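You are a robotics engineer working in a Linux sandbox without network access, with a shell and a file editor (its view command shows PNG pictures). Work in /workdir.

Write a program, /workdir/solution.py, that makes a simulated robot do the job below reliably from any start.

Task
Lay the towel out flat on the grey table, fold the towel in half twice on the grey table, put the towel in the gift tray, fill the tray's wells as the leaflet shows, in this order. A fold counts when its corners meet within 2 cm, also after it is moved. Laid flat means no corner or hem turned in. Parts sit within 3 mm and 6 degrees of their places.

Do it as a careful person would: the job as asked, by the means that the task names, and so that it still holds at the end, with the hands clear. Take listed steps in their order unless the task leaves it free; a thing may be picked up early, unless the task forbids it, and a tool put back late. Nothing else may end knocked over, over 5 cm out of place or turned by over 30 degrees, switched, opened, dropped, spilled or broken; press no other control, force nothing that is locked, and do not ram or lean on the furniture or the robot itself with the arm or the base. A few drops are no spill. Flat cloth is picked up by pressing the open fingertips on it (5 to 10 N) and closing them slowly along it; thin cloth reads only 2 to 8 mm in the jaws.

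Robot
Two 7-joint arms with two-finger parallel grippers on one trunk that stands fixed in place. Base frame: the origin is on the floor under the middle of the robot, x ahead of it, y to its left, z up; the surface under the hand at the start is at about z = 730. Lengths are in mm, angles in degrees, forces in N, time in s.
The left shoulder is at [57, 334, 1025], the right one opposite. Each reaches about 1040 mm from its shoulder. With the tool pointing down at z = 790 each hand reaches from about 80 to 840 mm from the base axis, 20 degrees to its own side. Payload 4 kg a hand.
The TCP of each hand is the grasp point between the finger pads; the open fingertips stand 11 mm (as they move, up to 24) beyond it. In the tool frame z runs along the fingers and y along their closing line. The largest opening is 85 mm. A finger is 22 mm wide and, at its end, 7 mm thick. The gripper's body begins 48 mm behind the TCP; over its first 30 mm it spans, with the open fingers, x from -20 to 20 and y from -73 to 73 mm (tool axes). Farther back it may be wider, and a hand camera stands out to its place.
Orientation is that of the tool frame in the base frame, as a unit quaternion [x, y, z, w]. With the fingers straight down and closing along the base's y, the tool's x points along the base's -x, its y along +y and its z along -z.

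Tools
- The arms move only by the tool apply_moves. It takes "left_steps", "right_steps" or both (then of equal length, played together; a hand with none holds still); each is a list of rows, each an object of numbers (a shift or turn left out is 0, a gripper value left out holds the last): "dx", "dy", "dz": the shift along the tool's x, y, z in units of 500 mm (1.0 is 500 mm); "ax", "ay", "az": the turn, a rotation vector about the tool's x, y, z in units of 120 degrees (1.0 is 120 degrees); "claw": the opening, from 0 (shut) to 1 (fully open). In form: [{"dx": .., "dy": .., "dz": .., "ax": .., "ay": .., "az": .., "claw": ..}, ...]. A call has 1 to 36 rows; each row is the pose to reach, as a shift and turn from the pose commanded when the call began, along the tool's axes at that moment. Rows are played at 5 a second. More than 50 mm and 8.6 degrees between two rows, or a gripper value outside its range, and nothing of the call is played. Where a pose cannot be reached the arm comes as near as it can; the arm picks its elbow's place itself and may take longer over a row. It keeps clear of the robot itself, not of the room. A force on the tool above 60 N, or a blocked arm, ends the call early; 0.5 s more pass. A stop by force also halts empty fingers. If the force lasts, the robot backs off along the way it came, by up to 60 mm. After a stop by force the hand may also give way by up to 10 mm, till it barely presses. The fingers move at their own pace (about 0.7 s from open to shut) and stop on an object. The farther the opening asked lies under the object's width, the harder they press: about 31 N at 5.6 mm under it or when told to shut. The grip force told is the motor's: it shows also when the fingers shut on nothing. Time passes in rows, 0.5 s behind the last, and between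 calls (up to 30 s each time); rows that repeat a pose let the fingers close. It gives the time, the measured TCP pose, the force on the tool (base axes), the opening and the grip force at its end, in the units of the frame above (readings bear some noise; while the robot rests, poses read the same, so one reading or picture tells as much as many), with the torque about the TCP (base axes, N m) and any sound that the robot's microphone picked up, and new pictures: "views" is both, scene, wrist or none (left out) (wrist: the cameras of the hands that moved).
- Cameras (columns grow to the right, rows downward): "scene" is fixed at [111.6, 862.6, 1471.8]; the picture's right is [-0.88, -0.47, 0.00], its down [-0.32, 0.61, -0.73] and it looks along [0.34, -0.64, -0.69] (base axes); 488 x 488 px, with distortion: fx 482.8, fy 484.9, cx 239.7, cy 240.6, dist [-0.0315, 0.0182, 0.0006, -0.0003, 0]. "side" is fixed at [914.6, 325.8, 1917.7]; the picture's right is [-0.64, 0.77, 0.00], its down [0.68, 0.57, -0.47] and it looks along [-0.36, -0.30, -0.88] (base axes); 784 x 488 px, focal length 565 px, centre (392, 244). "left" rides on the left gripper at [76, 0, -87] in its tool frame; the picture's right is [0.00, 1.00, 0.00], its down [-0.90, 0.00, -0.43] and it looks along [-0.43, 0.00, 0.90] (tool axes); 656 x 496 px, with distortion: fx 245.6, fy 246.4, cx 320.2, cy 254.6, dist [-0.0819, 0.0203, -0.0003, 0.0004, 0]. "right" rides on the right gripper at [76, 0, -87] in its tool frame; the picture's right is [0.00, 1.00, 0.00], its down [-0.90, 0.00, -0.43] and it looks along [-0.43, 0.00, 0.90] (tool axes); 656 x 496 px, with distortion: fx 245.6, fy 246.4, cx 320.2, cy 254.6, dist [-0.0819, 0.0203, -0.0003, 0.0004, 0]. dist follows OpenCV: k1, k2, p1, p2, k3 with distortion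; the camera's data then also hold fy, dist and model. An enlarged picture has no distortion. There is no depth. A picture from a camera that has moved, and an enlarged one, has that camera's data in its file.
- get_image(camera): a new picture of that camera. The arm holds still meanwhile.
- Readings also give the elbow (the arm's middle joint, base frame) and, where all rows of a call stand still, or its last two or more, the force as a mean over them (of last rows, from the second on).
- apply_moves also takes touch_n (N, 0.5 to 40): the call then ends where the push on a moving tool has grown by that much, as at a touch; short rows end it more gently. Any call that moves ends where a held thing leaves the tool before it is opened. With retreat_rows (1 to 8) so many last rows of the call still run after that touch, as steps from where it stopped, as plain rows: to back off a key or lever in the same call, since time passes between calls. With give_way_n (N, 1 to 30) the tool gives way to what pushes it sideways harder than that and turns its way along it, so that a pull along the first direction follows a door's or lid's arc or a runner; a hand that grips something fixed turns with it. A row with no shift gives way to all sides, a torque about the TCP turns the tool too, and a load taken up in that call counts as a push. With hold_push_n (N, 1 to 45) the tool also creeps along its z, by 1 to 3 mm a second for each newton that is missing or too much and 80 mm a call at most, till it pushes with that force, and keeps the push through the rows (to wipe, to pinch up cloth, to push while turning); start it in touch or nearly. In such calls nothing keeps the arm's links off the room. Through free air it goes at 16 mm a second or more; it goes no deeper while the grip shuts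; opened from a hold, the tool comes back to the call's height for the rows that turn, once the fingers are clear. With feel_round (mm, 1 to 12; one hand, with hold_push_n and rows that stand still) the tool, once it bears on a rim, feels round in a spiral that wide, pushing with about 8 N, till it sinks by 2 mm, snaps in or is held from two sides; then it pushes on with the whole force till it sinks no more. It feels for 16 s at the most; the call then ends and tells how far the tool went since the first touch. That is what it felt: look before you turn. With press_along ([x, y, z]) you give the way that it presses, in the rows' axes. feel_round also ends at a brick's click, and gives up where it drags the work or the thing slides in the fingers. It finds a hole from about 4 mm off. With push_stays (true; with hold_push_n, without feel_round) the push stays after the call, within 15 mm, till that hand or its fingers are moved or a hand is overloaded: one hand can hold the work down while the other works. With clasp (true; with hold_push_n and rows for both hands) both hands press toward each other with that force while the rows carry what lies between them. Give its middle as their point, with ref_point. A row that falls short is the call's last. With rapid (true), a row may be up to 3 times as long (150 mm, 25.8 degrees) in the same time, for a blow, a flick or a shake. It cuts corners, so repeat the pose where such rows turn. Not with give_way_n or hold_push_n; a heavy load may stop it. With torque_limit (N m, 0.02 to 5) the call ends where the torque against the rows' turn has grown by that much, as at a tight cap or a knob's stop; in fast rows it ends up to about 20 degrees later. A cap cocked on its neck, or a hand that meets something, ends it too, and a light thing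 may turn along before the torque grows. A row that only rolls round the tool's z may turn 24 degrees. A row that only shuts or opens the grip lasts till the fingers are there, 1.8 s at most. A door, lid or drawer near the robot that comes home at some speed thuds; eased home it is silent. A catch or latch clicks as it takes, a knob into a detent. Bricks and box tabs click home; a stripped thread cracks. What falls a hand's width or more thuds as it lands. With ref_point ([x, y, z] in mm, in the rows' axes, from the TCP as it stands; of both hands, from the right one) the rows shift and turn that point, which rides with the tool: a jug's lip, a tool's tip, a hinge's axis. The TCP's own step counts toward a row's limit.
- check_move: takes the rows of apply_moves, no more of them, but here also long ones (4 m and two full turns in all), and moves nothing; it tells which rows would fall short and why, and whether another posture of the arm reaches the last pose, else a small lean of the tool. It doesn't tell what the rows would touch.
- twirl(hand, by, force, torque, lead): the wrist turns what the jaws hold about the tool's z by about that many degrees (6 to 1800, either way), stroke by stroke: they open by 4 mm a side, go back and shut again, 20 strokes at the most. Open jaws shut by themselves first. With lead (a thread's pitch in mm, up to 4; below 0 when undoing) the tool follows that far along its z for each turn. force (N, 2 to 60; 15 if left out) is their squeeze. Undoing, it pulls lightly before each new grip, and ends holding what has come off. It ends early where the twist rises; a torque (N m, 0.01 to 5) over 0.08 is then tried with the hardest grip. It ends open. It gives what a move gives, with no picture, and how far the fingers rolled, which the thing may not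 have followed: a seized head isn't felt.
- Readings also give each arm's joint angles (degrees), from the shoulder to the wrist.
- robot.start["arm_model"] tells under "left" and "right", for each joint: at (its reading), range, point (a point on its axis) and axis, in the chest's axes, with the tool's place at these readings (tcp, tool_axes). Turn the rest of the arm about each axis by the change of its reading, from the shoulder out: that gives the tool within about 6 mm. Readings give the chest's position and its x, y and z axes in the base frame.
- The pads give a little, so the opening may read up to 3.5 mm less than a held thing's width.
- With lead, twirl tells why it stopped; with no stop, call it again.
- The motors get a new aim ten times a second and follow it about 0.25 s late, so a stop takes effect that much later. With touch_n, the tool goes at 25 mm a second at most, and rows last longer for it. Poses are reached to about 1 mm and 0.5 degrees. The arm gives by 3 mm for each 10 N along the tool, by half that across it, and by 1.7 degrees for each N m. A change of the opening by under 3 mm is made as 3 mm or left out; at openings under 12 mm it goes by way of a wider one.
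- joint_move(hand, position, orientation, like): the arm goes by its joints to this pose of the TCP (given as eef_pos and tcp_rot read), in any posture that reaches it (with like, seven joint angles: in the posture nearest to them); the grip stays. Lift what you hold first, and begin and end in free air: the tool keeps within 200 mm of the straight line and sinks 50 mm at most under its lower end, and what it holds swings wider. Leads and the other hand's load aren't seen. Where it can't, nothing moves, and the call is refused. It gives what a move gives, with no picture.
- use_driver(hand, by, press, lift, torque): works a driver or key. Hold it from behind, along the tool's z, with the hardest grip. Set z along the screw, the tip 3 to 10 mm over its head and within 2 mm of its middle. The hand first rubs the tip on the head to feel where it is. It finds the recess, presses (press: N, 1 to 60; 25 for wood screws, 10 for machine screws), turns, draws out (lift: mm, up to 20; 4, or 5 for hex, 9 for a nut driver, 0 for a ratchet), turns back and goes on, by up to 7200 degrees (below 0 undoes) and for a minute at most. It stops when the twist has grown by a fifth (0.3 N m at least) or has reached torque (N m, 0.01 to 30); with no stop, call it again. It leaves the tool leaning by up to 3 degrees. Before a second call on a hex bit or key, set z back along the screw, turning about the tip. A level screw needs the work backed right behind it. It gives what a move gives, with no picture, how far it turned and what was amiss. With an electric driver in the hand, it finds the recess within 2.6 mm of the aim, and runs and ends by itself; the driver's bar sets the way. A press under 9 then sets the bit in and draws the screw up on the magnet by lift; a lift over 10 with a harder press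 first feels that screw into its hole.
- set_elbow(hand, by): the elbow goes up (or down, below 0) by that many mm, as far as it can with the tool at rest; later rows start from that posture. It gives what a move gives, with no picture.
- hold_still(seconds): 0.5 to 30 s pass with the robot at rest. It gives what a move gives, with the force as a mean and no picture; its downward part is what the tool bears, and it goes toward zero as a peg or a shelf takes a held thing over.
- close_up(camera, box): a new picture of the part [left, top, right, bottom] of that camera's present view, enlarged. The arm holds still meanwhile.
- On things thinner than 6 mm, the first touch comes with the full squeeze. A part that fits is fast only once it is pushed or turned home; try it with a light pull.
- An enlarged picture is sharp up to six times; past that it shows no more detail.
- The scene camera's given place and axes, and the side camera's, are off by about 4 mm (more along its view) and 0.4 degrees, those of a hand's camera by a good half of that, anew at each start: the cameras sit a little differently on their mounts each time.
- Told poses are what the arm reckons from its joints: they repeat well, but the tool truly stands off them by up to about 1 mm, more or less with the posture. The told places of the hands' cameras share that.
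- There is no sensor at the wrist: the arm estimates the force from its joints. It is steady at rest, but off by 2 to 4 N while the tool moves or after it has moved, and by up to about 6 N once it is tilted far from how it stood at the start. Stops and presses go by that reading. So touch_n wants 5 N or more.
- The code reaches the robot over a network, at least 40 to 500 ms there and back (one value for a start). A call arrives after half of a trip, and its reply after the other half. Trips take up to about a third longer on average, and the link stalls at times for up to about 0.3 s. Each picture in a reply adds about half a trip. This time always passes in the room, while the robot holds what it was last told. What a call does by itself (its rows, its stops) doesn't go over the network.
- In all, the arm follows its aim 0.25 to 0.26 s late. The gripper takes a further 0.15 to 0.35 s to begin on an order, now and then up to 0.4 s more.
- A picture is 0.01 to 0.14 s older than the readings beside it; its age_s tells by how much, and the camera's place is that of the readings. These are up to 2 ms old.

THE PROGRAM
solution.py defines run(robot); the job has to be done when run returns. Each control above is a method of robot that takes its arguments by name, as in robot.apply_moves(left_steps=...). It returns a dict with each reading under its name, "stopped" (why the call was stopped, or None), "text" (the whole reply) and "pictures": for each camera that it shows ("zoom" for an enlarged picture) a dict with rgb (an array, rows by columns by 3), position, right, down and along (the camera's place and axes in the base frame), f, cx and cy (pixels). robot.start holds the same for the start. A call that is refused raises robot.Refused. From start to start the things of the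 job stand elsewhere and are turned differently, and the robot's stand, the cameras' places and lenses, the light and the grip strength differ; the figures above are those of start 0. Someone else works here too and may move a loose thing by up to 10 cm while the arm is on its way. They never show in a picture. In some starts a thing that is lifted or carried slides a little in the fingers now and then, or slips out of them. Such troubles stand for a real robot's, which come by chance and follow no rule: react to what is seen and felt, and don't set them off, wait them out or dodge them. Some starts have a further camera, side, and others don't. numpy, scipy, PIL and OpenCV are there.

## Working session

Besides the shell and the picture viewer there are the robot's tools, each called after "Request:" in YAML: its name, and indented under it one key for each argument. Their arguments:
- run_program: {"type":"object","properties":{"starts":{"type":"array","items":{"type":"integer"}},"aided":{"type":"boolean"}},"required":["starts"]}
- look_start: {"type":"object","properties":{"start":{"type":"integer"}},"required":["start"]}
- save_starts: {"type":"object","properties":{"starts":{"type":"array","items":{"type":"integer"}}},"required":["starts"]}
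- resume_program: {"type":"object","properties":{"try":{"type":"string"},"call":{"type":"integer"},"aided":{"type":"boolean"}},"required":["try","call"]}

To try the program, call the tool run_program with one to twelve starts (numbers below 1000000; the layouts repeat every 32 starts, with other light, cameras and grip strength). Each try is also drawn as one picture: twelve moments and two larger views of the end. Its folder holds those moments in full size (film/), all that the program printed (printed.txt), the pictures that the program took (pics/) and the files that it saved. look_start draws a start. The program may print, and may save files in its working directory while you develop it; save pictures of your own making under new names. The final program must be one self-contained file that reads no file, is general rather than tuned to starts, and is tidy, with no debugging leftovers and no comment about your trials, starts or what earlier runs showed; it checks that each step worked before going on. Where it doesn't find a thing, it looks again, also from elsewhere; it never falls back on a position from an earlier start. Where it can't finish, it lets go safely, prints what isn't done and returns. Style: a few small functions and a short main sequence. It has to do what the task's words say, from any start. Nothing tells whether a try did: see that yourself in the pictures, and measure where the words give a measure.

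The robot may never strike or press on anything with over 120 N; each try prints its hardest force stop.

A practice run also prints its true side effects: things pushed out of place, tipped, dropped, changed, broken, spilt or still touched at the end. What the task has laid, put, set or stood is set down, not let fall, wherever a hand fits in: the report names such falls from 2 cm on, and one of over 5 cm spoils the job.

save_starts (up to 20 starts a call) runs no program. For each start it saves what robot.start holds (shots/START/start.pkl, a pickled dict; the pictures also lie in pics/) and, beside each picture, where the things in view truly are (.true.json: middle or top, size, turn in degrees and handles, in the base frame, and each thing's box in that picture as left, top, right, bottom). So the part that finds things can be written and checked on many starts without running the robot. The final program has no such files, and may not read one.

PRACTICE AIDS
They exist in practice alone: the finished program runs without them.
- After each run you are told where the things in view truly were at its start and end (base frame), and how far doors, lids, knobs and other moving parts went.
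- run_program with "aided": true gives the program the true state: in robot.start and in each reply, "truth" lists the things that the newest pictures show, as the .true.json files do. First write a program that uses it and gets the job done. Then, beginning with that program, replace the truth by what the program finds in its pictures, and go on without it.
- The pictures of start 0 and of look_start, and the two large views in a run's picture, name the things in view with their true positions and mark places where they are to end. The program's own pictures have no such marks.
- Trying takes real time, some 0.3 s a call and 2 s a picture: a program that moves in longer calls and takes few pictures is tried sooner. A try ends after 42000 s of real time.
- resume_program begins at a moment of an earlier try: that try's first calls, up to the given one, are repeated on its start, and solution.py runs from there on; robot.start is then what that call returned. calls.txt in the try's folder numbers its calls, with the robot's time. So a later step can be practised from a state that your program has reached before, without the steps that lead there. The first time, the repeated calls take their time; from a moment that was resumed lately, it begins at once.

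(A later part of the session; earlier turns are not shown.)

```bash
cd /workdir; cat src/b_site.py src/d_seeparts.py src/e_parts.py; cat dev/yh.py dev/zh.py
```

```text
# ---------------------------------------------------------------- the table and the tray

TRAY = np.array([282, 286])
RIM, TRAY_FLOOR, WELL_FLOOR = TABLE + 30, TABLE + 5, TABLE + 10
SPOOLS = ("teal", "yellow", "cream")
SIZE = {"cedar": (28, 28, 44), "soap": (54, 26, 45), **dict.fromkeys(("spool", *SPOOLS), (30, 30, 46))}
NAMES = (*SPOOLS, "cedar", "cedar", "soap")                          # the leaflet's order of filling
WELLS = tuple(zip(NAMES, (-112.5, -71.5, -30.5, 9.5, 48.5, 100.5)))  # their wells, along the row
WELL_ROW = -114              # the row, from the tray's middle
BED = np.array([0, 26])      # middle of the towel's compartment, from the tray's middle


class Site:
    """Where the tray and the free part of the table beside it are."""

    def __init__(self, hands):
        hands.untwist()
        self.find_tray(hands, (480, -300), (560, -80), (480, -520))
        self.far = self.tray[0] + TRAY[0] / 2 + 12
        hands.travel({"left": in_reach("left", pose((self.tray[0], self.right + 450), TABLE + 375, 180))})
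        plan = Plan(hands.picture("left"), (self.far - 430, self.right + 30), (self.far, self.right + 850), TABLE, .5)
        self.near = first_edge(plan, 0, -1, self.far - 300, slice(0, 250))
        self.left = first_edge(plan, 1, 1, self.right + 600, slice(70, None))
        self.middle = np.array([(self.near + self.far) / 2, min(self.right + 245, 340)])

    def find_tray(self, hands, *places):
        for x, y in places:
            hands.travel({"right": in_reach("right", pose((x, y), TABLE + 375, -180)),
                          "left": in_reach("left", pose((440, y + 620), TABLE + 375, 180))}, TABLE + 280, claw=85)
            match, self.tray = tray_in(hands.picture("right"), (120, -980), (900, 330))
            D.match = match
            if match > 1:
                self.right = max(self.in_tray(TRAY / 2)[1], self.in_tray(TRAY / (-2, 2))[1])
                return
        raise Failed("the gift tray was not found")

    def measure_tray(self, hands, filled):
        """Finds the tray anew and fixes its place by the wells that are still empty."""
        self.find_tray(hands, *(self.tray[:2] + (20, y) for y in (0, -120, 120)))
        row = self.in_tray((0, WELL_ROW))
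        cam = hands.look("right", row - (150, 60), row + (150, 60), 300, RIM)
        self.tray, D.contrast = fit_wells(cam, self.tray, range(filled, len(WELLS)))

    def relay(self):
        """The place beside the tray where the hands pass parts to each other."""
        return np.array([self.middle[0], np.clip(80, self.right + 90, self.right + 450)])

    def from_tray(self, xy):
        return (xy - self.tray[:2]) @ turning(self.tray[2])

    def well(self, k):
        return self.in_tray((WELLS[k][1], WELL_ROW))

    def in_tray(self, xy):
        """A place given from the tray's middle along its sides."""
        return self.tray[:2] + turning(self.tray[2]) @ xy


def well_rim(k):
    """Points on a well's rim, from the tray's middle, with their outward normals."""
    name, x = WELLS[k]
    half = np.array(SIZE[name][:2]) / 2 + .5
    if name in SPOOLS:
        normals = heading(np.arange(0, 360, 9)).T
        return (x, WELL_ROW) + half * normals, normals
    sides = [(n, t) for n in (X, Y, -X, -Y) for t in np.linspace(-.8, .8, 10)]
    return np.array([(x, WELL_ROW) + half * (n + t * across(n)) for n, t in sides]), np.array([n for n, _ in sides])


def tray_in(cam, low, high):
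    """Rough middle and turn of the tray within a rectangle, with the match: a wooden square with a row of holes."""
    plan = Plan(cam, low, high, RIM, .5)
    bright, red, blue = tints(plan.rgb)
    wood, best = np.clip(red - blue, 0, .35) * plan.seen, (0, None)
    for turn in range(-24, 25, 3):
        x, y = np.meshgrid(np.arange(-170, 171, 2), np.arange(-170, 171, 2))
        x, y = np.moveaxis(np.dstack([x, y]) @ turning(turn), -1, 0)
        square = (abs(x) < TRAY[0] / 2) & (abs(y) < TRAY[1] / 2)
        strip = (abs(x) < TRAY[0] / 2 - 4) & (abs(y - WELL_ROW) < 24)
        holes = sum(length(np.dstack([(x - at) / SIZE[name][0], (y - WELL_ROW) / SIZE[name][1]])) < .55
                    for name, at in WELLS)
        match = cv2.matchTemplate(wood, square.astype(np.float32), cv2.TM_CCOEFF_NORMED)
        pattern = (strip * (holes[strip].mean() - holes)).astype(np.float32)
        match += np.clip(cv2.matchTemplate(bright, pattern, cv2.TM_CCORR) / (pattern ** 2).sum(), 0, .3) * 2
        _, score, _, at = cv2.minMaxLoc(match)
        if score > best[0]:
            best = score, np.array([*(plan.places(at)[0] + 170), turn])
    return best


def fit_wells(cam, tray, which):
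    """The tray's middle and turn that lay these empty wells' rims on a picture's edges, and how clear they are."""
    rims, normals = map(np.vstack, zip(*map(well_rim, which)))
    middle, bright = rims.mean(0), tints(cam["rgb"], np.ones(cam["rgb"].shape[:2], bool))[0]

    def contrast(v, gap):
        ring = [v[:2] + (rims - middle + side * normals) * (1 + v[3] / 100) @ turning(v[2]).T for side in (gap, -gap)]
        outer, inner = (shades(cam, bright, xy, RIM) for xy in ring)
        return np.tanh(6 * (outer - inner)).mean() - .002 * (v[2] - tray[2]) ** 2 - .002 * v[3] ** 2

    v = np.array([*(tray[:2] + turning(tray[2]) @ middle), tray[2], 0])
    v = max((v + (x, y, 0, 0) for x, y in itertools.product(range(-16, 17, 2), repeat=2)), key=lambda u: contrast(u, 2.5))
    for gap in (2.5, 1.2, .6):
        v = maximise(lambda u: contrast(u, gap), v, gap / 2)
    turn = v[2] if len(which) > 1 else tray[2]
    return np.array([*(v[:2] - turning(turn) @ middle), turn]), contrast(v, 1.5)


def first_edge(plan, axis, way, start, band):
    """Where the table ends: the first long straight edge met when going from a start along an axis."""
    maps = tints(plan.rgb)
    steps = np.gradient(maps[:, band] if axis == 0 else maps[:, :, band], axis=2 - axis)
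    strength = abs(np.median(steps, axis=1 + axis)).sum(0)
    places = plan.xy[0, :, 0] if axis == 0 else plan.xy[:, 0, 1]
    strength[(places - start) * way < 0] = 0
    peaks = (strength > .35 * strength.max()) & (strength == ndimage.maximum_filter1d(strength, 7))
    return way * min(way * places[peaks])

# ---------------------------------------------------------------- seeing the parts

THREAD = {"teal": (-.4, 0), "yellow": (.1, -.7), "cream": (0, -.15)}      # tints of red and blue


class Part:
    """A spool, block or soap bar: its middle, the bearing of its first side, and its sides with the upright one last.

    The first side of a part that lies is the one that should be upright.
    """

    def __init__(self, kind, xy, turn, size, threads=(), doubt=0.):
        self.kind, self.name, self.xy, self.turn, self.size = kind, kind, xy, turn, size
        self.threads, self.doubt = list(threads), doubt

    @property
    def stands(self):
        return self.size[2] == SIZE[self.kind][2]


def onto(cam, points, z):
    """Where points appear on a level plane."""
    rays = points - cam["position"]
    return cam["position"][:2] + rays[:, :2] * (z - cam["position"][2]) / rays[:, 2:]


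def fit_block(plan, patch, kind, fallen):
    """The block whose outline best covers a patch; it stands unless it may have fallen."""
    ways = heading(np.arange(0, 360, 7.5))
    ring = plan.places(outline(patch))
    extent, fits = (ring @ ways).max(0), []
    wide, deep, high = SIZE[kind]
    for size in {SIZE[kind], (high, wide, deep), (high, deep, wide)} if kind in fallen else [SIZE[kind]]:
        box = np.array(list(itertools.product((-.5, .5), (-.5, .5), (0, 1)))) * size

        def misfit(v):
            corners = np.column_stack([v[:2] + box[:, :2] @ turning(v[2]).T, TABLE + box[:, 2]])
            return np.append((onto(plan.cam, corners, plan.z) @ ways).max(0) + v[3] - extent, 2 * v[3])

        turn = min(range(0, 180, 6), key=lambda a: abs(misfit(np.array([*ring.mean(0), a, 0]))).sum())
        fit = optimize.least_squares(misfit, [*ring.mean(0), turn, 0], loss="soft_l1", f_scale=.5)
        fits.append(Part(kind, fit.x[:2], fit.x[2], size, doubt=abs(fit.fun).mean() + .2 * (size != SIZE[kind])))
    return min(fits, key=lambda part: part.doubt)


def blocks_in(cam, low, high, fallen):
    """Cedar blocks and soap bars: patches of their colour, with or without the faces that the light has paled."""
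    plan = Plan(cam, low, high, TABLE + 22, 1.5)
    bright, red, blue = tints(plan.rgb)
    glare = morph(bright, cv2.MORPH_TOPHAT, 30) > .2
    colours = {"cedar": ((red > .15) & (blue < 0) & (-blue < 1.3 * red), (red > .1) & (blue < 0) & (-blue < 2 * red),
                         red - blue > .17),
               "soap": ((blue > .12) & (red > .04), (blue > .12) & (red > .04), red + 2 * blue > .18)}
    for kind, (pure, typical, pale) in colours.items():
        for mask in (pure, pure | pale, pure | pale | glare):
            for patch in blobs(morph(morph(mask, cv2.MORPH_CLOSE, 2), cv2.MORPH_OPEN, 2), 1000):
                if typical[patch].mean() > .2 and patch.sum() < 12000 and plan.shows_whole(patch):
                    yield fit_block(plan, patch, kind, fallen)


def thread_of(plan, xy):
    """The colour of a standing spool's thread, if the camera sees past its flange."""
    facing = bearing(plan.cam["position"][:2] - xy)
    points = np.array([[*(xy + 12 * heading(facing + a)), TABLE + z] for a in (-30, 0, 30) for z in range(8, 36, 3)])
    places = onto(plan.cam, points, plan.z)
    places = places[length(places - xy) > 18]
    return [[np.median(plan.at(image, places)) for image in tints(plan.rgb)[1:]]] if len(places) > 5 else []


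def spools_in(cam, low, high):
    """Standing spools, known by the dark bore in their bright flange."""
    plan = Plan(cam, low, high, TABLE + SIZE["spool"][2], 2)
    bright, red, blue = tints(plan.rgb)
    smooth = cv2.GaussianBlur(bright, (0, 0), 1.5)
    ring = cv2.circle(np.zeros((49, 49), np.uint8), (24, 24), 19, 1, 9)
    flange = cv2.erode(np.where(plan.seen, smooth, -1), ring, borderValue=-1)
    depth = (flange - smooth) * (flange > -.25) * (cv2.dilate(abs(red), ring) < .2) * (cv2.dilate(blue, ring) < .15)
    for row, column in np.argwhere((depth > .28) & (depth == cv2.dilate(depth, disc(24)))):
        around = np.s_[max(row - 14, 0):row + 15, max(column - 14, 0):column + 15]
        weight = np.clip(flange[row, column] - depth[row, column] / 2 - smooth[around], 0, depth[row, column] / 4)
        xy = np.average(plan.xy[around].reshape(-1, 2), axis=0, weights=weight.ravel())
        unevenness = cv2.dilate(smooth, ring)[row, column] - flange[row, column]
        yield Part("spool", xy, 0, SIZE["spool"], thread_of(plan, xy), 4 * unevenness / depth[row, column])


def lying_spools_in(cam, low, high, name, others):
    """The spool of this colour if it lies: thread with an edge on either side, between two pale flanges."""
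    plan = Plan(cam, low, high, TABLE + 20)
    maps = bright, red, blue = tints(plan.rgb)
    thread = {"teal": red < -.12, "yellow": blue < -.7, "cream": (abs(red) < .2) & (abs(blue + .22) < .25)}[name]
    thread &= np.all([plan.seen] + [length(plan.xy - part.xy) > 22 for part in others], axis=0)
    slopes, pale = np.stack(np.gradient(maps, axis=(2, 1)), -1), bright + np.minimum(blue, 0)
    grid, matches = np.dstack(np.meshgrid(np.arange(-30, 31), np.arange(-30, 31))), []

    def mean(image, turn, middle, half):
        box = (abs(grid @ turning(turn) - middle) < half).all(-1)
        return cv2.filter2D(image.astype(np.float32), -1, box / box.sum())

    for turn in range(0, 180, 6):
        on, off = (np.tanh(12 * np.linalg.norm(slopes @ way, axis=0)) for way in turning(turn).T)
        sides, ends = (morph(np.maximum(edge, 0), cv2.MORPH_DILATE, 2) for edge in (off - on, on - off))
        match = mean(thread, turn, (0, 0), (16, 10))
        for s in (1, -1):
            flange = mean(pale, turn, (21 * s, 0), (1.5, 11)) - mean(pale, turn, (13 * s, 0), (3, 10))
            match *= mean(sides, turn, (0, 13 * s), (16, 1)) * mean(ends, turn, (23 * s, 0), (1, 12))
            match *= np.clip(.5 + 2 * flange, 0, 1)
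        matches.append((match.max(), turn, plan.xy.reshape(-1, 2)[match.argmax()]))
    match, turn, xy = max(matches, key=lambda found: found[0])
    D.spool = match
    if match > .1:
        yield Part("spool", xy, turn, SIZE["spool"][::-1], [THREAD[name]], 2.5 - 2 * match)


def merged(parts):
    """The best of the sightings at each place, with all the thread colours seen there."""
    kept = []
    for part in sorted((p for p in parts if p.doubt < 2.5), key=lambda p: p.doubt):
        twin = next((p for p in kept if length(p.xy - part.xy) < 22), None)
        if twin:
            twin.threads += part.threads
        else:
            kept.append(part)
    return kept


def parts_in(cam, low, high, fallen):
    """The parts that a picture shows in a rectangle, the surest first; only those named as fallen may lie."""
    parts = merged([*spools_in(cam, low, high), *blocks_in(cam, low, high, fallen)])
    return merged(parts + [p for name in SPOOLS if name in fallen for p in lying_spools_in(cam, low, high, name, parts)])


def named(parts, wanted):
    """No more of the surest parts than are wanted; the spools get the names that suit their threads best."""
    names = [name for name in wanted if name in SPOOLS]
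    spools = [p for p in parts if p.kind == "spool"][:len(names)]
    known = [p for p in spools if p.threads]
    order = min(itertools.permutations(names, len(known)),
                key=lambda order: sum(length(np.mean(p.threads, 0) - THREAD[n]) ** 2 for p, n in zip(known, order)))
    for part, name in zip(known, order):
        part.name = name
    return spools + sum(([p for p in parts if p.kind == kind][:wanted.count(kind)] for kind in ("cedar", "soap")), [])


# ---------------------------------------------------------------- handling the parts

HOLD = 17                    # how much of a part's top the fingers take for a well


def is_loose(site, part):
    """Whether a part is on the free table, not in the tray, on the leaflet or past an edge."""
    x, y = part.xy
    return x > site.near and site.right < y < site.left and (x < site.far or y > site.right + 340)


def survey(hands, site, wanted, fallen=()):
    """The loose parts on the table, looked for from more places till the wanted ones are there."""
    seen = []
    for y in site.right + np.array([470, 160, 340]):
        for x in site.near + np.array([160, 440]):
            low, high = np.array([x - 185, y - 200]), np.array([x + 185, min(site.left + 15, y + 260)])
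            cam = hands.look("left" if y > -150 else "right", low, high, 400)
            seen = merged(seen + [part for part in parts_in(cam, low, high, fallen) if is_loose(site, part)])
        parts = named(seen, wanted)
        if sorted(part.name for part in parts) == sorted(wanted) and max(part.doubt for part in parts) < 1.5:
            break
    return parts


def grip_pose(hand, part, others):
< truncated lines 288-296 >
...(yaw):
        return in_reach(hand, pose(part.xy, TABLE + max(7, part.size[2] - 28), yaw), heading(yaw))

    def merit(yaw):
        fingers = [part.xy + side * 28 * heading(yaw + 90) for side in (1, -1)]
        room = min([60] + [length(other.xy - f) - max(other.size[:2]) / 2 for other in others for f in fingers])
        return min(room, 30) - abs(yaw - easy) / 20 - length(placed(yaw)[4:]) / 2

    return placed(max(yaws, key=merit))


def look_again(hands, hand, part, above):
    """Looks at a part from a pose above it and follows it if it has moved; returns whether it is there."""
    for _ in range(4):
        hands.travel({hand: above(part)}, claw=85)
        low, high = part.xy - 70, part.xy + 70
        seen = parts_in(hands.zoom(hand, low, high, TABLE + 25), low, high, () if part.stands else [part.name])
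        seen = min((p for p in seen if p.kind == part.kind), key=lambda p: length(p.xy - part.xy), default=None)
        if seen is None or length(seen.xy - part.xy) > 30:
            return False
        moved = length(seen.xy - part.xy)
        part.xy, part.turn, part.size = seen.xy, seen.turn, seen.size
        if moved < 12:
            return True
    return False


def grasp(hands, hand, goal, width):
    """Comes down over a part and grips it; returns whether the fingers hold something that wide."""
    hands.move({hand: [shifted(goal, z=55), shifted(goal, z=36)]}, claw=width + 22)
    if not hands.move({hand: goal}, step=12):
        hands.grip([hand], width - 8)
        if abs(hands.width(hand) - width + 1) < 4:
            return True
    let_go(hands, [hand], width + 22)
    return False


def clearance(part, others, goal):
    """How high a part has to be lifted on its straight way to a place."""
    way = np.linspace(part.xy, goal, 40)
    return 55 if any(length(way - other.xy).min() < 42 + max(other.size[:2]) / 1.5 for other in others) else 10


def carry(hands, hand, part, others, xy, turn=None):
    """Stands a part somewhere else on the table."""
    if not look_again(hands, hand, part, lambda p: shifted(grip_pose(hand, p, others), z=90)):
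        return False
    grip, width = grip_pose(hand, part, others), min(part.size[:2])
    if not grasp(hands, hand, grip, width):
        return False
    yaw = grip[3] + bearing(xy - SHOULDER[hand][:2]) - bearing(part.xy - SHOULDER[hand][:2])
    if turn is not None and not (part.kind == "spool" and part.stands):
        yaw = nearest(grip[3] + turn - part.turn, easy_yaw(hand, xy), 180)
    goal, up = pose(xy, grip[2], yaw, turning(yaw - grip[3]) @ grip[4:]), clearance(part, others, xy)
    stopped = hands.move({hand: [shifted(grip, z=10), shifted(grip, z=up), shifted(goal, z=up), shifted(goal, z=6),
                                 shifted(goal, z=.5)]}, step=30, wait=1)
    let_go(hands, [hand], width + 20)
    part.xy, part.turn = xy, part.turn + yaw - grip[3]
    return not stopped


def stand_up(hands, part):
    """Grips a part that lies along y with the left hand leaning far over, and swings it upright."""
    if not look_again(hands, "left", part, lambda p: in_reach("left", pose(p.xy, TABLE + 120, 90))) or part.stands:
        return
    yaw, width = nearest(part.turn, 90, 180), part.size[1]
    if abs(yaw - 90) > 35:
        return
    grip = pose(part.xy - 5 * heading(yaw), TABLE + part.size[2] / 2, yaw, -58 * heading(yaw))
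    upright = pose(part.xy, TABLE + SIZE[part.kind][2] / 2 - 6, yaw, 32 * heading(yaw))
    hands.travel({"left": shifted(grip, z=70)})
    if grasp(hands, "left", grip, width):
        if not hands.move({"left": [shifted(grip, z=22), shifted(upright, z=14)]}, wait=1):
            hands.move({"left": shifted(upright, z=-8)}, step=2, touch_n=5)
        hands.grip(["left"], width + 24)
        hands.lift(["left"], 90, step=25)


def in_the_way(site, xy):
    return xy[1] < site.right + 560 and xy[0] < site.far + 70


def stand_aside(hands, site, part, parts):
    """Carries a part to the roomiest place nearby that the towel does not need."""
    others = [p for p in parts if p is not part]
    places = map(np.array, itertools.product(np.arange(site.near + 50, site.near + 560, 15),
                                             np.arange(site.right + 380, site.left - 45, 15)))
    places = [xy for xy in places if not in_the_way(site, xy - 20) and 290 < length(xy - SHOULDER["left"][:2]) < 700]
    xy = max(places, key=lambda xy: min([80] + [length(xy - p.xy) for p in others]) - length(xy - part.xy) / 30)
    return carry(hands, "left", part, others, xy)


def clear_room(hands, site):
    """Stands the parts aside that are where the towel is to lie."""
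    parts, fallen = survey(hands, site, NAMES), set()
    for _ in range(12):
        part = next((p for p in parts if in_the_way(site, p.xy)), None)
        if part is None:
            return
        if not stand_aside(hands, site, part, parts):
            fallen.add(part.name)
            parts = survey(hands, site, NAMES, fallen)
    raise Failed("no room could be made for the towel")


# ---------------------------------------------------------------- filling the wells

def well_in_view(hands, site, k):
    """Where the right hand's camera sees a well, and how clearly."""
    xy = site.well(k)
    cam = hands.zoom("right", xy - 45, xy + 45, RIM)
    tray, contrast = fit_wells(cam, site.tray, [k])
    return xy + tray[:2] - site.tray[:2], contrast


def measure_well(hands, site, k):
    """Fixes the tray's place by a well, seen from straight above with the hand turned both ways."""
    views = []
    for yaw in (-90, -270):
        hands.travel({"right": in_reach("right", pose(site.well(k), RIM + 75, yaw))}, claw=85)
        views.append(well_in_view(hands, site, k))
    (first, second), contrasts = zip(*views)
    site.tray[:2] += (first + second) / 2 - site.well(k)
    return min(contrasts) > .3 and length(first - second) < 12


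def take_centred(hands, part, lean):
    """Grips a part's top with the right hand, first crosswise so that it stands in the middle of the fingers."""
    if not (look_again(hands, "right", part, lambda p: in_reach("right", pose(p.xy, TABLE + 120, -180))) and part.stands):
        return False
    turn = 0 if part.kind == "spool" else part.turn + 90 * (part.size[0] < part.size[1])
    yaw, height = nearest(turn, -180, 180 if part.kind == "soap" else 90), TABLE + part.size[2] - HOLD
    if not grasp(hands, "right", pose(part.xy, height, yaw + 90), max(part.size[:2])):
        return False
    hands.grip(["right"], 85)
    hands.move({"right": pose(part.xy, height, yaw, lean)})
    hands.grip(["right"], min(part.size[:2]) - 8)
    return abs(hands.width("right") - min(part.size[:2]) + 1) < 4


def insert(hands, site, k, seat):
    """Carries the held part low over the tray and pushes it into a well; returns whether it went in."""
    start, over, width = hands.aim["right"], shifted(seat, z=RIM - WELL_FLOOR), hands.width("right")
    edge = pose((start[0], min(start[1], site.right + 45)), start[2] + 8, *seat[3:4], seat[4:])
    beside = shifted(over, turning(site.tray[2]) @ (-15, 55), 8)
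    if hands.move({"right": [shifted(start, z=8), edge, shifted(edge, z=30), beside]}, step=25):
        return False
    if length(well_in_view(hands, site, k)[0] - seat[:2]) > 7:
        return False
    if hands.move({"right": [shifted(over, (0, 45), 8), shifted(over, z=8), shifted(over, z=4)]}, step=15, wait=1):
        return False
    hands.move({"right": shifted(seat, z=-3)}, step=3, touch_n=5)
    for tries_left in (2, 1, 0):
        if abs(hands.width("right") - width) > 3:
            return False
        if hands.measured("right", -180)[2] < seat[2] + 7:
            return True
        if tries_left:
            hands.move({"right": hands.aim["right"]}, wait=1, hold_push_n=8, feel_round=3)
    return False


def put_back(hands, site, part):
    """Stands a part that the right hand still holds where it was taken."""
    if hands.width("right") > min(part.size[:2]) - 5:
        here, home = hands.aim["right"], pose(part.xy, TABLE + part.size[2] - HOLD, hands.aim["right"][3], hands.aim["right"][4:])
        hands.move({"right": [shifted(here, z=home[2] + 62 - here[2]), shifted(home, z=62), shifted(home, z=12)]}, step=30)
        hands.move({"right": shifted(home, z=-1)}, step=4, touch_n=5)
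    let_go(hands, ["right"], min(part.size[:2]) + 20)


def fallen_in_tray(hands, site, k):
    """The part meant for a well if it has fallen into or onto the tray, seen last from right above it."""
    part, middle, kind = None, site.tray[:2], "spool" if NAMES[k] in SPOOLS else NAMES[k]
    for height in (400, 330):
        low, high = middle - 200, middle + 200
        parts = [p for p in parts_in(hands.look("right", low, high, height), low, high, [NAMES[k]])
                 if p.kind == kind and (abs(site.from_tray(p.xy)) < TRAY / 2 + 10).all()
                 and all(length(p.xy - site.well(j)) > 18 for j in range(k))]
        if not parts:
            break
        part, middle = parts[0], parts[0].xy
    return part


def fish_out(hands, site, part):
    """Takes a part out of the tray, with the fingers clear of the walls, and sets it down at the relay."""
    inside = site.from_tray(part.xy)
    on_strip, round_top = inside[1] < WELL_ROW + 25, part.kind == "spool" and part.stands

    def merit(way):
        fingers = inside + np.outer((1, -1), (way[1] / 2 + 16) * heading(way[0] + 90 - site.tray[2]))
        room = abs(fingers[:, 1] - WELL_ROW).min() - 25 if on_strip else ((135, 111) - abs(fingers - BED)).min() - 5
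        return min(room, 0) - way[1] / 9

    turn = site.tray[2] if round_top else part.turn
    yaw, width = max((turn, part.size[1]), (turn + 90, part.size[0]), key=merit)
    yaw = nearest(yaw, easy_yaw("right", part.xy), 180)
    grip = in_reach("right", pose(part.xy, RIM + 5 if on_strip else TRAY_FLOOR + 14, yaw), heading(yaw))
    hands.travel({"right": shifted(grip, z=55), **hands.out_of_way("right", site.relay()[1])}, claw=width + 20)
    hands.move({"right": grip}, step=5, touch_n=6)
    hands.grip(["right"], 18)
    if hands.width("right") > 22:
        high, down = RIM + 60 - grip[2], pose(site.relay(), grip[2], yaw, grip[4:])
        if not hands.move({"right": [shifted(grip, z=high), shifted(down, z=high), shifted(down, z=10)]}, step=25):
            hands.move({"right": shifted(down, z=TABLE + 2 - grip[2])}, step=3, touch_n=5)
    let_go(hands, ["right"], width + 20)


def to_relay(hands, site, name, parts):
    """Brings a part of this name to the relay, upright; returns it, or None where the table needs a new look."""
    relay = site.relay()
    part = min((p for p in parts if p.name == name), key=lambda p: length(p.xy - relay), default=None)
    crowding = [p for p in parts if p is not part and length(p.xy - relay) < 85]
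    if part is None or not all(stand_aside(hands, site, p, parts) for p in crowding):
        return None
    turn = site.tray[2] if part.stands else 90
    if length(part.xy - relay) > 25 or not part.stands and abs(nearest(turn - part.turn, 0, 180)) > 25:
        hand = "left" if length(part.xy - SHOULDER["left"][:2]) < 700 or part.xy[1] > 0 else "right"
        if not carry(hands, hand, part, [p for p in parts if p is not part], relay, turn):
            return None
    return part if part.stands else stand_up(hands, part)


def fill_well(hands, site, k, part):
    if not measure_well(hands, site, k):
        return False
    yaw = site.tray[2] - 180
    seat = in_reach("right", pose(site.well(k), WELL_FLOOR + part.size[2] - HOLD, yaw), heading(yaw))
    if take_centred(hands, part, seat[4:]) and insert(hands, site, k, seat):
        let_go(hands, ["right"], min(part.size) + 10)
        return True
    put_back(hands, site, part)
    return False


def fill_wells(hands, site):
    parts = survey(hands, site, NAMES)
    for k, name in enumerate(NAMES):
        for _ in range(10):
            part = to_relay(hands, site, name, parts)
            if part and fill_well(hands, site, k, part):
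                parts.remove(part)
                break
            if part:
                site.measure_tray(hands, k)
            fallen = fallen_in_tray(hands, site, k)
            if fallen:
                fish_out(hands, site, fallen)
            parts = survey(hands, site, NAMES[k:], [name])
        else:
            raise Failed(f"well {k + 1} ({name}) and those after it are still empty")


def site_of(x,y):
    s=Site.__new__(Site); s.tray=np.array([x,y,0.]); s.right,s.far=y+143,x+153; s.near=x-190; s.left=y+845; s.middle=np.array([(s.near+s.far)/2,min(340,s.right+245)]); return s
def cs():
    D.truth=D.robot.get_image(camera='scene').get('truth'); return tcorners()[0]
def short_of(w): return np.hypot(57, 5.5) - np.sqrt(57 ** 2 - (w / 2 - 5.5) ** 2)
def widths(c):
    """hem lengths (top,bottom)"""
    w=np.array([length((c[0]-c[3])[:2]),length((c[1]-c[2])[:2])]); return w[::-1] if D.flip else w
def go(h,path,step=25,wait=0):
    r=lead(h,[(*p,0*X) for p in path],step,rigid=True)
    if wait: h.move({k:h.aim[k] for k in BOTH},wait=wait)
    return r
def mid(h): return (h.aim['left'][:2]+h.aim['right'][:2])/2
def slip(h,way):
    shares = np.array([.25, .5, .75, 1, 1, 1])
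    h.play({hand: [shifted(h.aim[hand], 18 * t * way) for t in shares] for hand in BOTH}, 4 + 32 * shares, {}); h.lift(BOTH, 70, step=20)
def rep(h,tag,two):
    c=cs()
    if c is None: return log('  L',tag,'no truth')
    g=unit(gap_of(h)); F=np.array([[*g,0],[*across(g),0],[0,0,1]]); m=(h.aim['left'][:3]+h.aim['right'][:3])/2; q=(c-m)@F.T
    if two: log('  L',tag,*['%d,%d,%d'%tuple(v) for v in (q-q.mean(0)).round()],'max %d'%max(length(a-b) for a in c for b in c),'w',h.width('left'),h.width('right'))
    else: log('  L',tag,*['%d,%d,%d'%tuple((q[i]-q[j]).round()) for i,j in((0,1),(3,2))],'w',h.width('left'),h.width('right'))
def land(h,way,goal,hang,P,tag,SLIP=18,OPEN=36,TILT=0,taut=1.,pic=1):
    gap=gap_of(h)*taut; m=mid(h); square=length(gap)*(Y*np.sign(gap[1]) if way[0] else X*np.sign(gap[0])); turn=nearest(bearing(square)-bearing(gap),0)
    go(h,[(m,hang/2,gap)]+[(m,hang,turning(t*turn)@gap) for t in((0,.33,.67,1) if abs(turn)>30 else (1,))],wait=3); rep(h,'hang '+tag,tag!='1')
    if pic: snap('hang',(*m,730+hang/2),330)
    P=[(goal-way*b,up,square,way*(TILT if b<100 else 0)) for b,up in P]
    lead(h,P[:1],rigid=True); h.move({k:h.aim[k] for k in BOTH},wait=10); lead(h,P[1:],18,rigid=True)
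    shares=np.array([.25,.5,.75,1,1,1]); h.play({k:[shifted(h.aim[k],SLIP*t*way) for t in shares] for k in BOTH},4+OPEN*shares,{}); h.lift(BOTH,70,step=20); rep(h,'laid '+tag,tag!='1')
def shut(h,ways,o):
    h.travel({k:shifted(w[0],z=45) for k,w in ways.items()},claw=o[0])
    h.move({k:[shifted(w[0],z=u) for u in(22,8,3,0)] for k,w in ways.items()},step=25,wait=2); F=[round(h.force(k)[2]) for k in ways]
    h.play({k:w[1:] for k,w in ways.items()},o[1:],{}); h.grip(ways,0); log('  shut F',F,'w',[h.width(k) for k in ways])
```

```bash
cd /workdir; ls runs | tail -20; cat runs/107_start6/log.txt; ls runs/107_start6; cat runs/107_start6/printed.txt | tail -20; ls dev
```

```text
088_start6
089_start6
090_start6
091_start6
092_start6
093_start6
094_start6
095_start6
096_start6
097_start6
098_start6
099_start6
100_start6
101_start6
102_start6
103_start6
104_start6
105_start6
106_start6
107_start6
  330 views #5 [212, 299, 205, 301] open 0.51 -3,4 0,-8 skew [7.9, 6.6] true 6.0
  350   pinch l(341,-157) lean 0 w 3.6 F 4 r(522,-157) lean 0 w 4.0 F 6
  355   C over 328,97,6 331,92,1 331,54,14 333,54,42 w 3.2 4.0
  361   C off 329,102,2 331,97,1 330,82,22 331,103,3 w 48.1 48.1
  388   way [-0.0, -1.0]
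  388   C swept 328,102,2 330,97,1 329,93,14 330,104,3 w 4.0 74.3
  401 views #30 [215, 147, 205, 154] open 0.27 0,-6 1,5 -1,3 1,-2 max 15 over [[7.5, 1.5], [8.5, 6.0]]
  410 tray [425.9, -374.4, -0.0] match 1.57 contrast 1.00
  413 s08_towel #36 share 0.27 sides [215, 147, 207, 155] blunt 5 open 0.27 0,-6 1,5 -1,3 1,-2 max 15
  430   pinch l(337,9) lean 0 w 7.2 F 5 r(518,5) lean 0 w 6.8 F 7
  442   drawn True 6.8 5.6
  456 s09_towel #49 share 0.25 sides [204, 145, 198, 144] blunt 3 open 0.26 -2,-10 3,6 -3,4 1,0 max 21
  456   in tray True [[144.0, 204.7], [117.0, 78.0]]
  456 tray True
  456 END real 303
calls.txt
film
film.png
log.txt
pics
printed.txt
s01_towel.pkl
s02_towel.pkl
s03_over.jpg
s04_off.jpg
s05_swept.jpg
s06_towel.pkl
s07_towel.pkl
s08_towel.jpg
s08_towel.pkl
s09_towel.jpg
s09_towel.pkl
solution.py
base.py
build.sh
cn.py
cn2.py
cn3.py
cn_034.pkl
cn_049.pkl
cur.py
dbg.py
e1.py
e2.py
e3.py
e4.py
e5.py
fl.py
hm.pkl
hm.py
hm2.py
hm3.py
kin.py
lg.sh
m.png
m1.png
m2.png
mk.sh
mksol.sh
mkt.sh
mont.py
rc.py
rows.py
se.py
sh.sh
shear.py
sol.py
src_before_B
src_before_C
src_before_D
summ.py
summ.txt
summ2.py
t1.py
t2.py
t3.py
t4.py
t5.py
t6.py
t7.py
t8.py
t9.py
tm.py
v1.py
v2.py
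v2m.py
w1.py
x1.py
x10.py
x11.py
x12.py
x13.py
x14.py
x15.py
x16.py
x17.py
x2.py
x3.py
x4.py
x5.py
x6.py
x7.py
x8.py
x9.py
xh.py
y1.py
y10.py
y2.py
y3.py
y4.py
y5.py
y6.py
y7.py
y8.py
y9.py
yh.py
z1.py
z2.py
z3.py
z4.py
z5.py
z6.py
z7.py
z8.py
z8b.py
z9.py
zh.py
zp.py
```

```bash
cd /workdir; python3 -c "
import pickle,numpy as np
for f in ['s08_towel','s09_towel']:
    d=pickle.load(open('runs/107_start6/'+f+'.pkl','rb'))
    t=[t for t in d['truth'] if t['name']=='towel'][0]; print(t)
"; cat dev/mont.py; python3 dev/mont.py dev/m.png 3 0.8 runs/107_start6/s03_over.jpg runs/107_start6/s04_off.jpg runs/107_start6/s05_swept.jpg runs/107_start6/s08_towel.jpg runs/107_start6/s09_towel.jpg; cat runs/107_start6/calls.txt | sed -n 120,200p | cut -c1-80
```

```text
{'name': 'towel', 'centre': [425.0, 27.0, 734.0], 'corners': [[534.0, 94.0, 735.0], [328.0, 102.0, 732.0], [324.0, -50.0, 731.0], [530.0, -51.0, 739.0]], 'top_z': 747.0, 'own_corners': [[328.0, 102.0, 732.0], [330.0, 97.0, 731.0], [329.0, 93.0, 744.0], [330.0, 104.0, 733.0]], 'lies_open': 0.27}
{'name': 'towel', 'centre': [409.0, -355.0, 739.0], 'corners': [[518.0, -289.0, 740.0], [310.0, -280.0, 737.0], [307.0, -426.0, 736.0], [511.0, -425.0, 748.0]], 'top_z': 757.0, 'own_corners': [[310.0, -280.0, 737.0], [314.0, -284.0, 736.0], [311.0, -294.0, 751.0], [316.0, -278.0, 738.0]], 'lies_open': 0.26}
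import cv2,sys,numpy as np
def mont(files,cols,scale,out,labels=None):
    ims=[]
    for i,f in enumerate(files):
        im=cv2.imread(f) if isinstance(f,str) else f
        im=cv2.resize(im,None,fx=scale,fy=scale,interpolation=cv2.INTER_AREA if scale<1 else cv2.INTER_CUBIC)
        cv2.putText(im,str(labels[i]) if labels else (f.split('/')[-1] if isinstance(f,str) else str(i)),(4,16),0,0.5,(0,0,255),1,cv2.LINE_AA)
        ims.append(im)
    h=max(i.shape[0] for i in ims);w=max(i.shape[1] for i in ims)
    rows=(len(ims)+cols-1)//cols
    M=np.zeros((rows*h,cols*w,3),np.uint8)
    for i,im in enumerate(ims):
        M[i//cols*h:i//cols*h+im.shape[0],i%cols*w:i%cols*w+im.shape[1]]=im
    cv2.imwrite(out,M)
if __name__=='__main__':
    mont(sys.argv[4:],int(sys.argv[2]),float(sys.argv[3]),sys.argv[1])
120 300.5 s apply_moves
121 303.6 s apply_moves
122 309.6 s apply_moves
123 310.1 s get_image
124 312.5 s apply_moves
125 314.3 s apply_moves
126 318.1 s apply_moves
127 318.5 s close_up
128 322.5 s apply_moves
129 322.9 s get_image
130 323.6 s close_up
131 329.9 s apply_moves
132 330.3 s close_up
133 339.7 s apply_moves
134 340.8 s apply_moves
135 343.0 s apply_moves
136 346.8 s apply_moves
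137 348.6 s apply_moves
138 349.7 s apply_moves
139 354.9 s apply_moves
140 355.4 s get_image
141 356.1 s close_up
142 358.8 s apply_moves
143 360.6 s apply_moves
144 361.0 s close_up
145 367.5 s apply_moves
146 369.5 s apply_moves
147 374.4 s apply_moves
148 375.9 s apply_moves
149 380.0 s apply_moves
150 381.9 s apply_moves
151 386.9 s apply_moves
152 388.2 s apply_moves
153 388.7 s close_up
154 393.6 s apply_moves
155 394.1 s close_up
156 401.2 s apply_moves
157 401.7 s close_up
158 406.6 s apply_moves
159 407.0 s get_image
160 409.8 s apply_moves
161 410.2 s close_up
162 413.2 s apply_moves
163 413.7 s close_up
164 421.0 s apply_moves
165 423.2 s apply_moves
166 427.6 s apply_moves
167 429.3 s apply_moves
168 430.5 s apply_moves
169 437.8 s apply_moves
170 441.8 s apply_moves
171 444.2 s apply_moves
172 446.1 s apply_moves
173 447.9 s apply_moves
174 449.6 s apply_moves
175 456.4 s apply_moves
176 456.8 s close_up
```

View /workdir/dev/m.png

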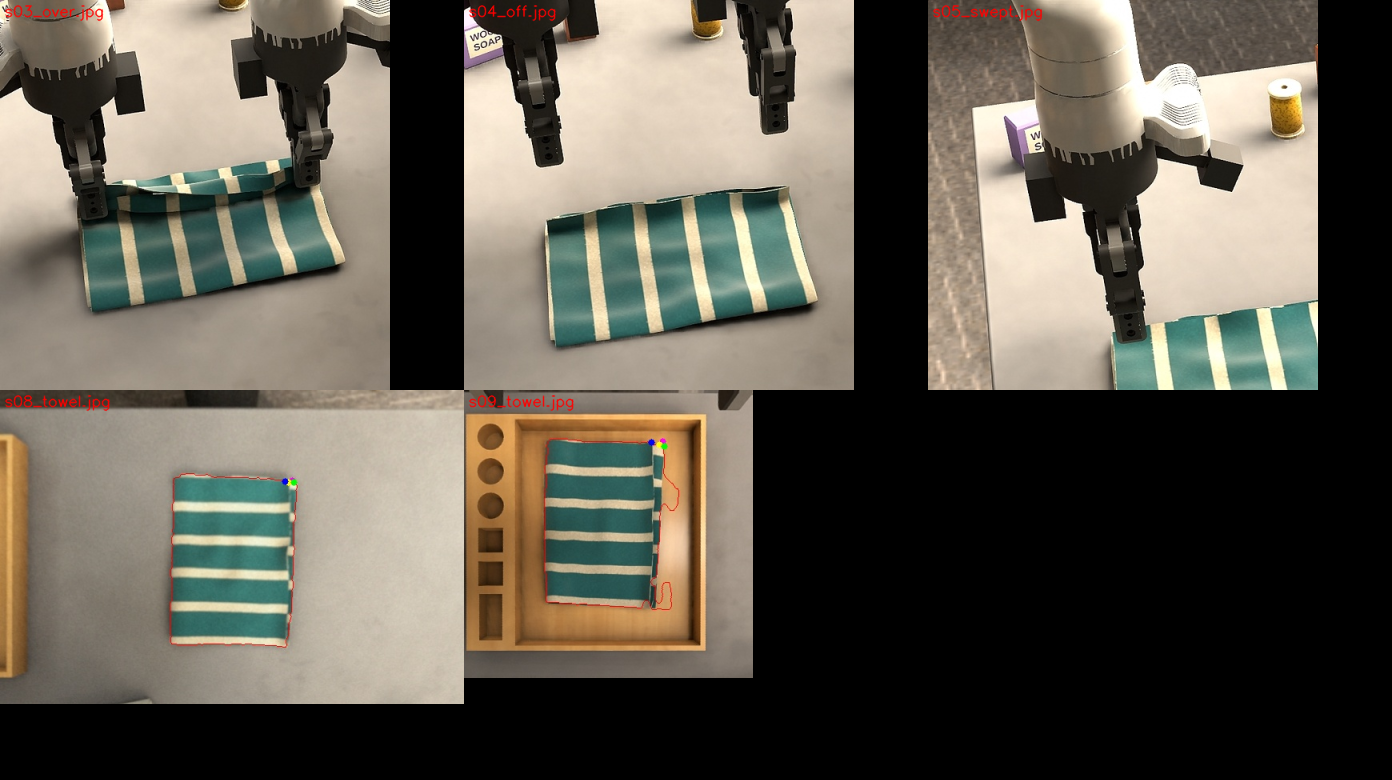

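```bash
cd /workdir; for r in 090 091 092 093 094 095 096 097 098 099 100 101 102 103 104 105 106; do echo "== $r $(grep -E '^(SITE|SET|TRAY|[A-Z]+=)' runs/${r}_start6/solution.py | tail -1 | cut -c1-150)"; grep -E ' C |shut| L ' runs/${r}_start6/log.txt | sed -E 's/^ +[0-9]+ +//; s/  +/ /g' | cut -c1-130 | head -12; done; cat dev/z7.py dev/z8b.py dev/z9.py | cut -c1-260
```

```text
== 090 SITE=(425,-375);FLIP=1;TILT=35;TRAY_TOO=0
L hang 1,-20,-2 -3,4,0 3,4,-8 -1,10,10 max 32 w 3.6 2.9
L laid 4,-7,-5 -5,4,-1 2,9,1 -2,-5,6 max 17 w 40.3 40.3
== 091 PAT=(14,10)
== 092 UP=-1;W=56
== 093 SITE=(425,-375);Q=0;IN=16;DD=42;W=56;UP=.5;OVER=0;K=.75;LOW=14;TILT=30;STEP=20;SLIP=10;RISE=6;OPEN=22;OUT=45;OUTZ=8
== 094 TILT=0;LOW=15;RISE=0;OPEN=26;SLIP=13;OUT=60;OUTZ=0
== 095 TILT=0;LOW=13;RISE=0;OPEN=60;SLIP=30;OUT=65;OUTZ=-4;OVER=-3
== 096 TILT=0;LOW=13;RISE=0;OPEN=40;SLIP=20;OUT=55;OUTZ=-2;OVER=-3;DD=28;W=44
== 097 THICK=1.2;UP=-1
== 098 THICK=1.2;UP=-1;DD=52;W=64
== 099 THICK=1.2;UP=-1;IRON=(9,5)
== 100 SITE=(425,-375);SET=''
C over 556,-141,10 557,-185,1 263,-192,2 280,-148,15 w 2.3 2.9
C off 553,-155,7 556,-191,1 261,-208,2 295,-194,18 w 64.4 64.1
C smooth 549,-177,8 555,-204,1 261,-228,2 298,-222,16 w 0.0 0.0
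== 101 SET='D.only1=1;D.depth=(27,42);D.snaps=2'
C over 558,224,2 561,195,10 276,195,19 269,213,5 w 2.3 2.3
C off 558,224,1 563,218,15 275,238,1 268,214,5 w 64.4 64.8
C smooth 559,224,1 568,224,13 280,253,1 268,217,5 w 0.0 0.0
== 102 SET='D.q=np.array([[266,-194],[562,-184],[563,225],[267,219.]])'
C over 558,224,2 561,195,10 277,189,20 269,213,5 w 2.3 2.3
C off 558,224,1 563,216,16 275,230,5 268,214,5 w 68.0 68.8
C swept 557,234,1 564,234,12 273,242,2 266,215,5 w 68.0 68.0
C swept 558,233,1 565,235,12 272,244,1 265,217,5 w 68.4 68.4
== 103 SET='D.shares=((.05,.95),(.2,.8),(.05,.95));D.press=(0,3.5)'
C over 328,96,6 331,92,1 332,54,14 333,54,42 w 3.2 4.3
C off 328,97,2 331,92,1 331,71,21 332,98,3 w 74.3 74.3
== 104 SET='D.shares=((.05,.95),(.2,.8),(.05,.95));D.press=(0,3.5)'
C over 326,98,5 329,92,1 332,54,13 334,55,42 w 2.9 4.0
C off 327,100,2 330,94,1 331,76,21 332,100,4 w 74.3 74.0
C swept 326,101,2 328,95,1 329,91,15 330,102,3 w 74.0 74.0
C swept 326,102,2 329,96,1 328,91,14 330,103,3 w 74.0 74.9
C swept 325,104,2 328,98,1 327,93,14 329,104,4 w 74.9 74.0
== 105 SET='D.shares=((.07,.93),(.2,.8));D.press=(0,3.5);D.depth=(27,68);D.back=78'
C over 331,97,5 333,92,1 331,25,14 333,25,30 w 9.2 3.6
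C off 333,99,6 335,93,1 334,26,30 334,27,35 w 74.9 74.3
C swept 323,115,5 326,109,1 344,20,9 342,57,9 w 74.9 74.0
C swept 323,127,5 325,121,1 334,102,35 345,78,6 w 74.0 74.9
== 106 SET='D.shares=((.07,.93),(.2,.8));D.press=(0,3.5);D.depth=(27,34)'
C over 328,101,3 330,96,1 334,62,12 332,63,37 w 3.2 2.9
C off 328,101,7 330,96,1 337,39,10 335,42,25 w 74.3 74.0
C swept 325,104,5 328,99,1 337,37,9 335,66,16 w 74.3 74.3
C swept 321,106,4 325,102,1 336,39,9 333,127,5 w 74.0 74.0
def pic(h,n,tag='',R=50,p=None):
    p=h.aim[n][:2] if p is None else p; cam=h.zoom(n,p-(R*.8,R),p+(R*.5,R),TABLE+15 if h.aim[n][2]<TABLE+90 else h.aim[n][2]); im=cv2.resize(cam['rgb'][...,::-1],(330,250))
    cv2.putText(im,'%s %.1f'%(tag,h.width(n)),(5,20),0,.6,(0,0,255),2); D.ims.append(im); cv2.imwrite('m.jpg',np.hstack(D.ims))
def pat(tag,way):
    c=cs(); c=c[np.argsort(-c[:,2])]; s=c[:,:2]@way; log('  P',tag,'short',(s-s.min()).astype(int).tolist(),'x',(c[:,0]-c[:,0].min()).astype(int).tolist(),'z',(c[:,2]-730).astype(int).tolist(),'max %d'%max(length(a-b) for a in c for b in c),'edge %d'%s.min());
def run(robot):
    h=Hands(robot); site=site_of(*SITE); D.folding=1; D.ims=[]
    near,far=np.array(NEAR,float),np.array(FAR,float); u=unit(far-near); way=Y*WAY
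    sp=pair_of(near+INSET*u,far,-1); n,f=sorted(sp,key=lambda k:sp[k][0]); hover(h,sp,W); h.picture(n)
    nip(h,{f:sp[f]}); h.move({f:shifted(h.aim[f],z=H)},step=15,wait=2)
    nip(h,{n:shifted(sp[n],z=UP+1)},W); pic(h,n,'shut')
    goal=np.array([site.near+150,site.right+205])+110*way
    draw_out(h,way,goal,155,((280,140,TILT),(180,108,TILT),(70,70,TILT),(20,25,0),(0,9,0))); slip_off(h,18*way); c=pat('laid',way); snap('laid',c.mean(0)+(40,40*WAY,0),200)
    for push in PAT:
        e=(c[:,:2]@way).min(); p=np.array([c[:,0].min()+PX,e*WAY]); yaw=nearest(0,easy_yaw(n,p),180)
        P=[on_cloth(n,p+b*way,up,yaw) for b,up in((-25,40),(-25,10),(-25,PU),(push-7,PU),(-10,PU+1),(-20,50))]
        h.travel({n:P[0]},TABLE+70,claw=0); h.move({n:P[1:4]},step=8,wait=2); log('F',h.force(n)); pic(h,n,'pat'); h.move({n:P[4:]},step=15); c=pat('pat',way); snap('pat',c.mean(0)+(40,40*WAY,0),200)
SITE=(425,-375);NEAR=(341,-49);FAR=(522,-49);WAY=1;TILT=35;INSET=15;UP=8;W=60;H=65;PAT=();PX=10;PU=0
def run(robot):
    h=Hands(robot); site=site_of(*SITE); D.folding=1; D.ims=[]; D.thick=THICK
    q=np.array(Q,float) if Q else np.mean([t.corners() for t in two_views(h,site)],0); c0=cs()
    u=unit(q[1]-q[0]); way=across(u); v=unit(q[2]-q[3])
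    a=np.array([q[0]+IN*u,q[1]-14*u])+DD*way; b=np.array([q[3]+IN*v,q[2]-14*v])-(DD-OVER)*across(v)
    sp=pair_of(*a,UP,b.mean(0)); n,f=sorted(sp,key=lambda k:sp[k][0]); hover(h,sp,W); h.picture(n)
    nip(h,sp,W,way); pic(h,n,'shut')
    m0,m1=middle_of(h),b.mean(0); g0=gap_of(h); g1=length(g0)*v*np.sign(g0@v); R=length(m1-m0)/2; P=[]
    for t in (20,45,70,95,120,145,165,180):
        s=(1-np.cos(np.radians(t)))/2; P.append((m0+s*(m1-m0),K*R*np.sin(np.radians(t))+LOW*t/180,g0+s*(g1-g0),-way*TILT*min(1,t/120)))
    lead(h,P[:4],STEP,rigid=True); lead(h,P[4:],STEP,rigid=True,wait=2); pic(h,n,'low'); pat('low',-way); snap('low',(*m1,760),300)
    sh=np.array([.25,.5,.75,1,1,1]); h.play({k:[shifted(h.aim[k],SLIP*t*way,RISE*t) for t in sh] for k in BOTH},4+OPEN*sh,{}); pic(h,n,'open')
    h.move({k:[in_reach(k,shifted(h.aim[k],way*o,z),way) for o,z in((OUT,OUTZ),(OUT+10,70))] for k in BOTH},step=15); c=pat('laid',-way); log('moved',(c0-cs()).astype(int).tolist()); snap('laid',(*m1,740),260)
THICK=3.5;SITE=(425,-375);Q=[[327,-199],[538,-200],[534,100],[329,101]];IN=16;DD=42;W=56;UP=.5;OVER=0;K=.75;LOW=14;TILT=0;STEP=20;LOW=13;RISE=0;OPEN=60;SLIP=30;OUT=65;OUTZ=-4;OVER=-3
_r1=run
def side(h,n,p,tag):
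    yaw=nearest(180,easy_yaw(n,p)); h.travel({n:pose(p+(-35,0),TABLE+25,yaw,(0,0))},TABLE+60,claw=85); cam=h.zoom(n,p-(20,60),p+(60,30),TABLE+10)
    im=cv2.resize(cam['rgb'][...,::-1],(330,250)); cv2.putText(im,tag,(5,20),0,.6,(0,0,255),2); D.ims.append(im); cv2.imwrite('m.jpg',np.hstack(D.ims))
def run(robot):
    _r1(robot); h=D.hands; D.ims=[]
    if not IRON: return
    p=np.array([335.,92.]); side(h,'left',p,'before')
    for up in IRON:
        P=[pair_of(np.array([343.,y]),np.array([524.,y]),z,(400,0)) for y,z in((40,40),(45,up),(112,up),(115,50))]
        h.travel(P[0],TABLE+60,claw=0); h.move({k:[s[k] for s in P[1:]] for k in BOTH},step=12); pat('iron%d'%up,-Y); side(h,'left',p,'iron')
IRON=()
def run(robot):
    h=Hands(robot); site=site_of(*SITE); D.folding=1; D.snaps=1; exec(SET)
    q=np.array(Q,float); log('result',fold_over(h,q[[0,1]],q[[3,2]],2))
SITE=(425,-375);SET='';Q=[[327,-199],[538,-200],[534,100],[329,101]]
```

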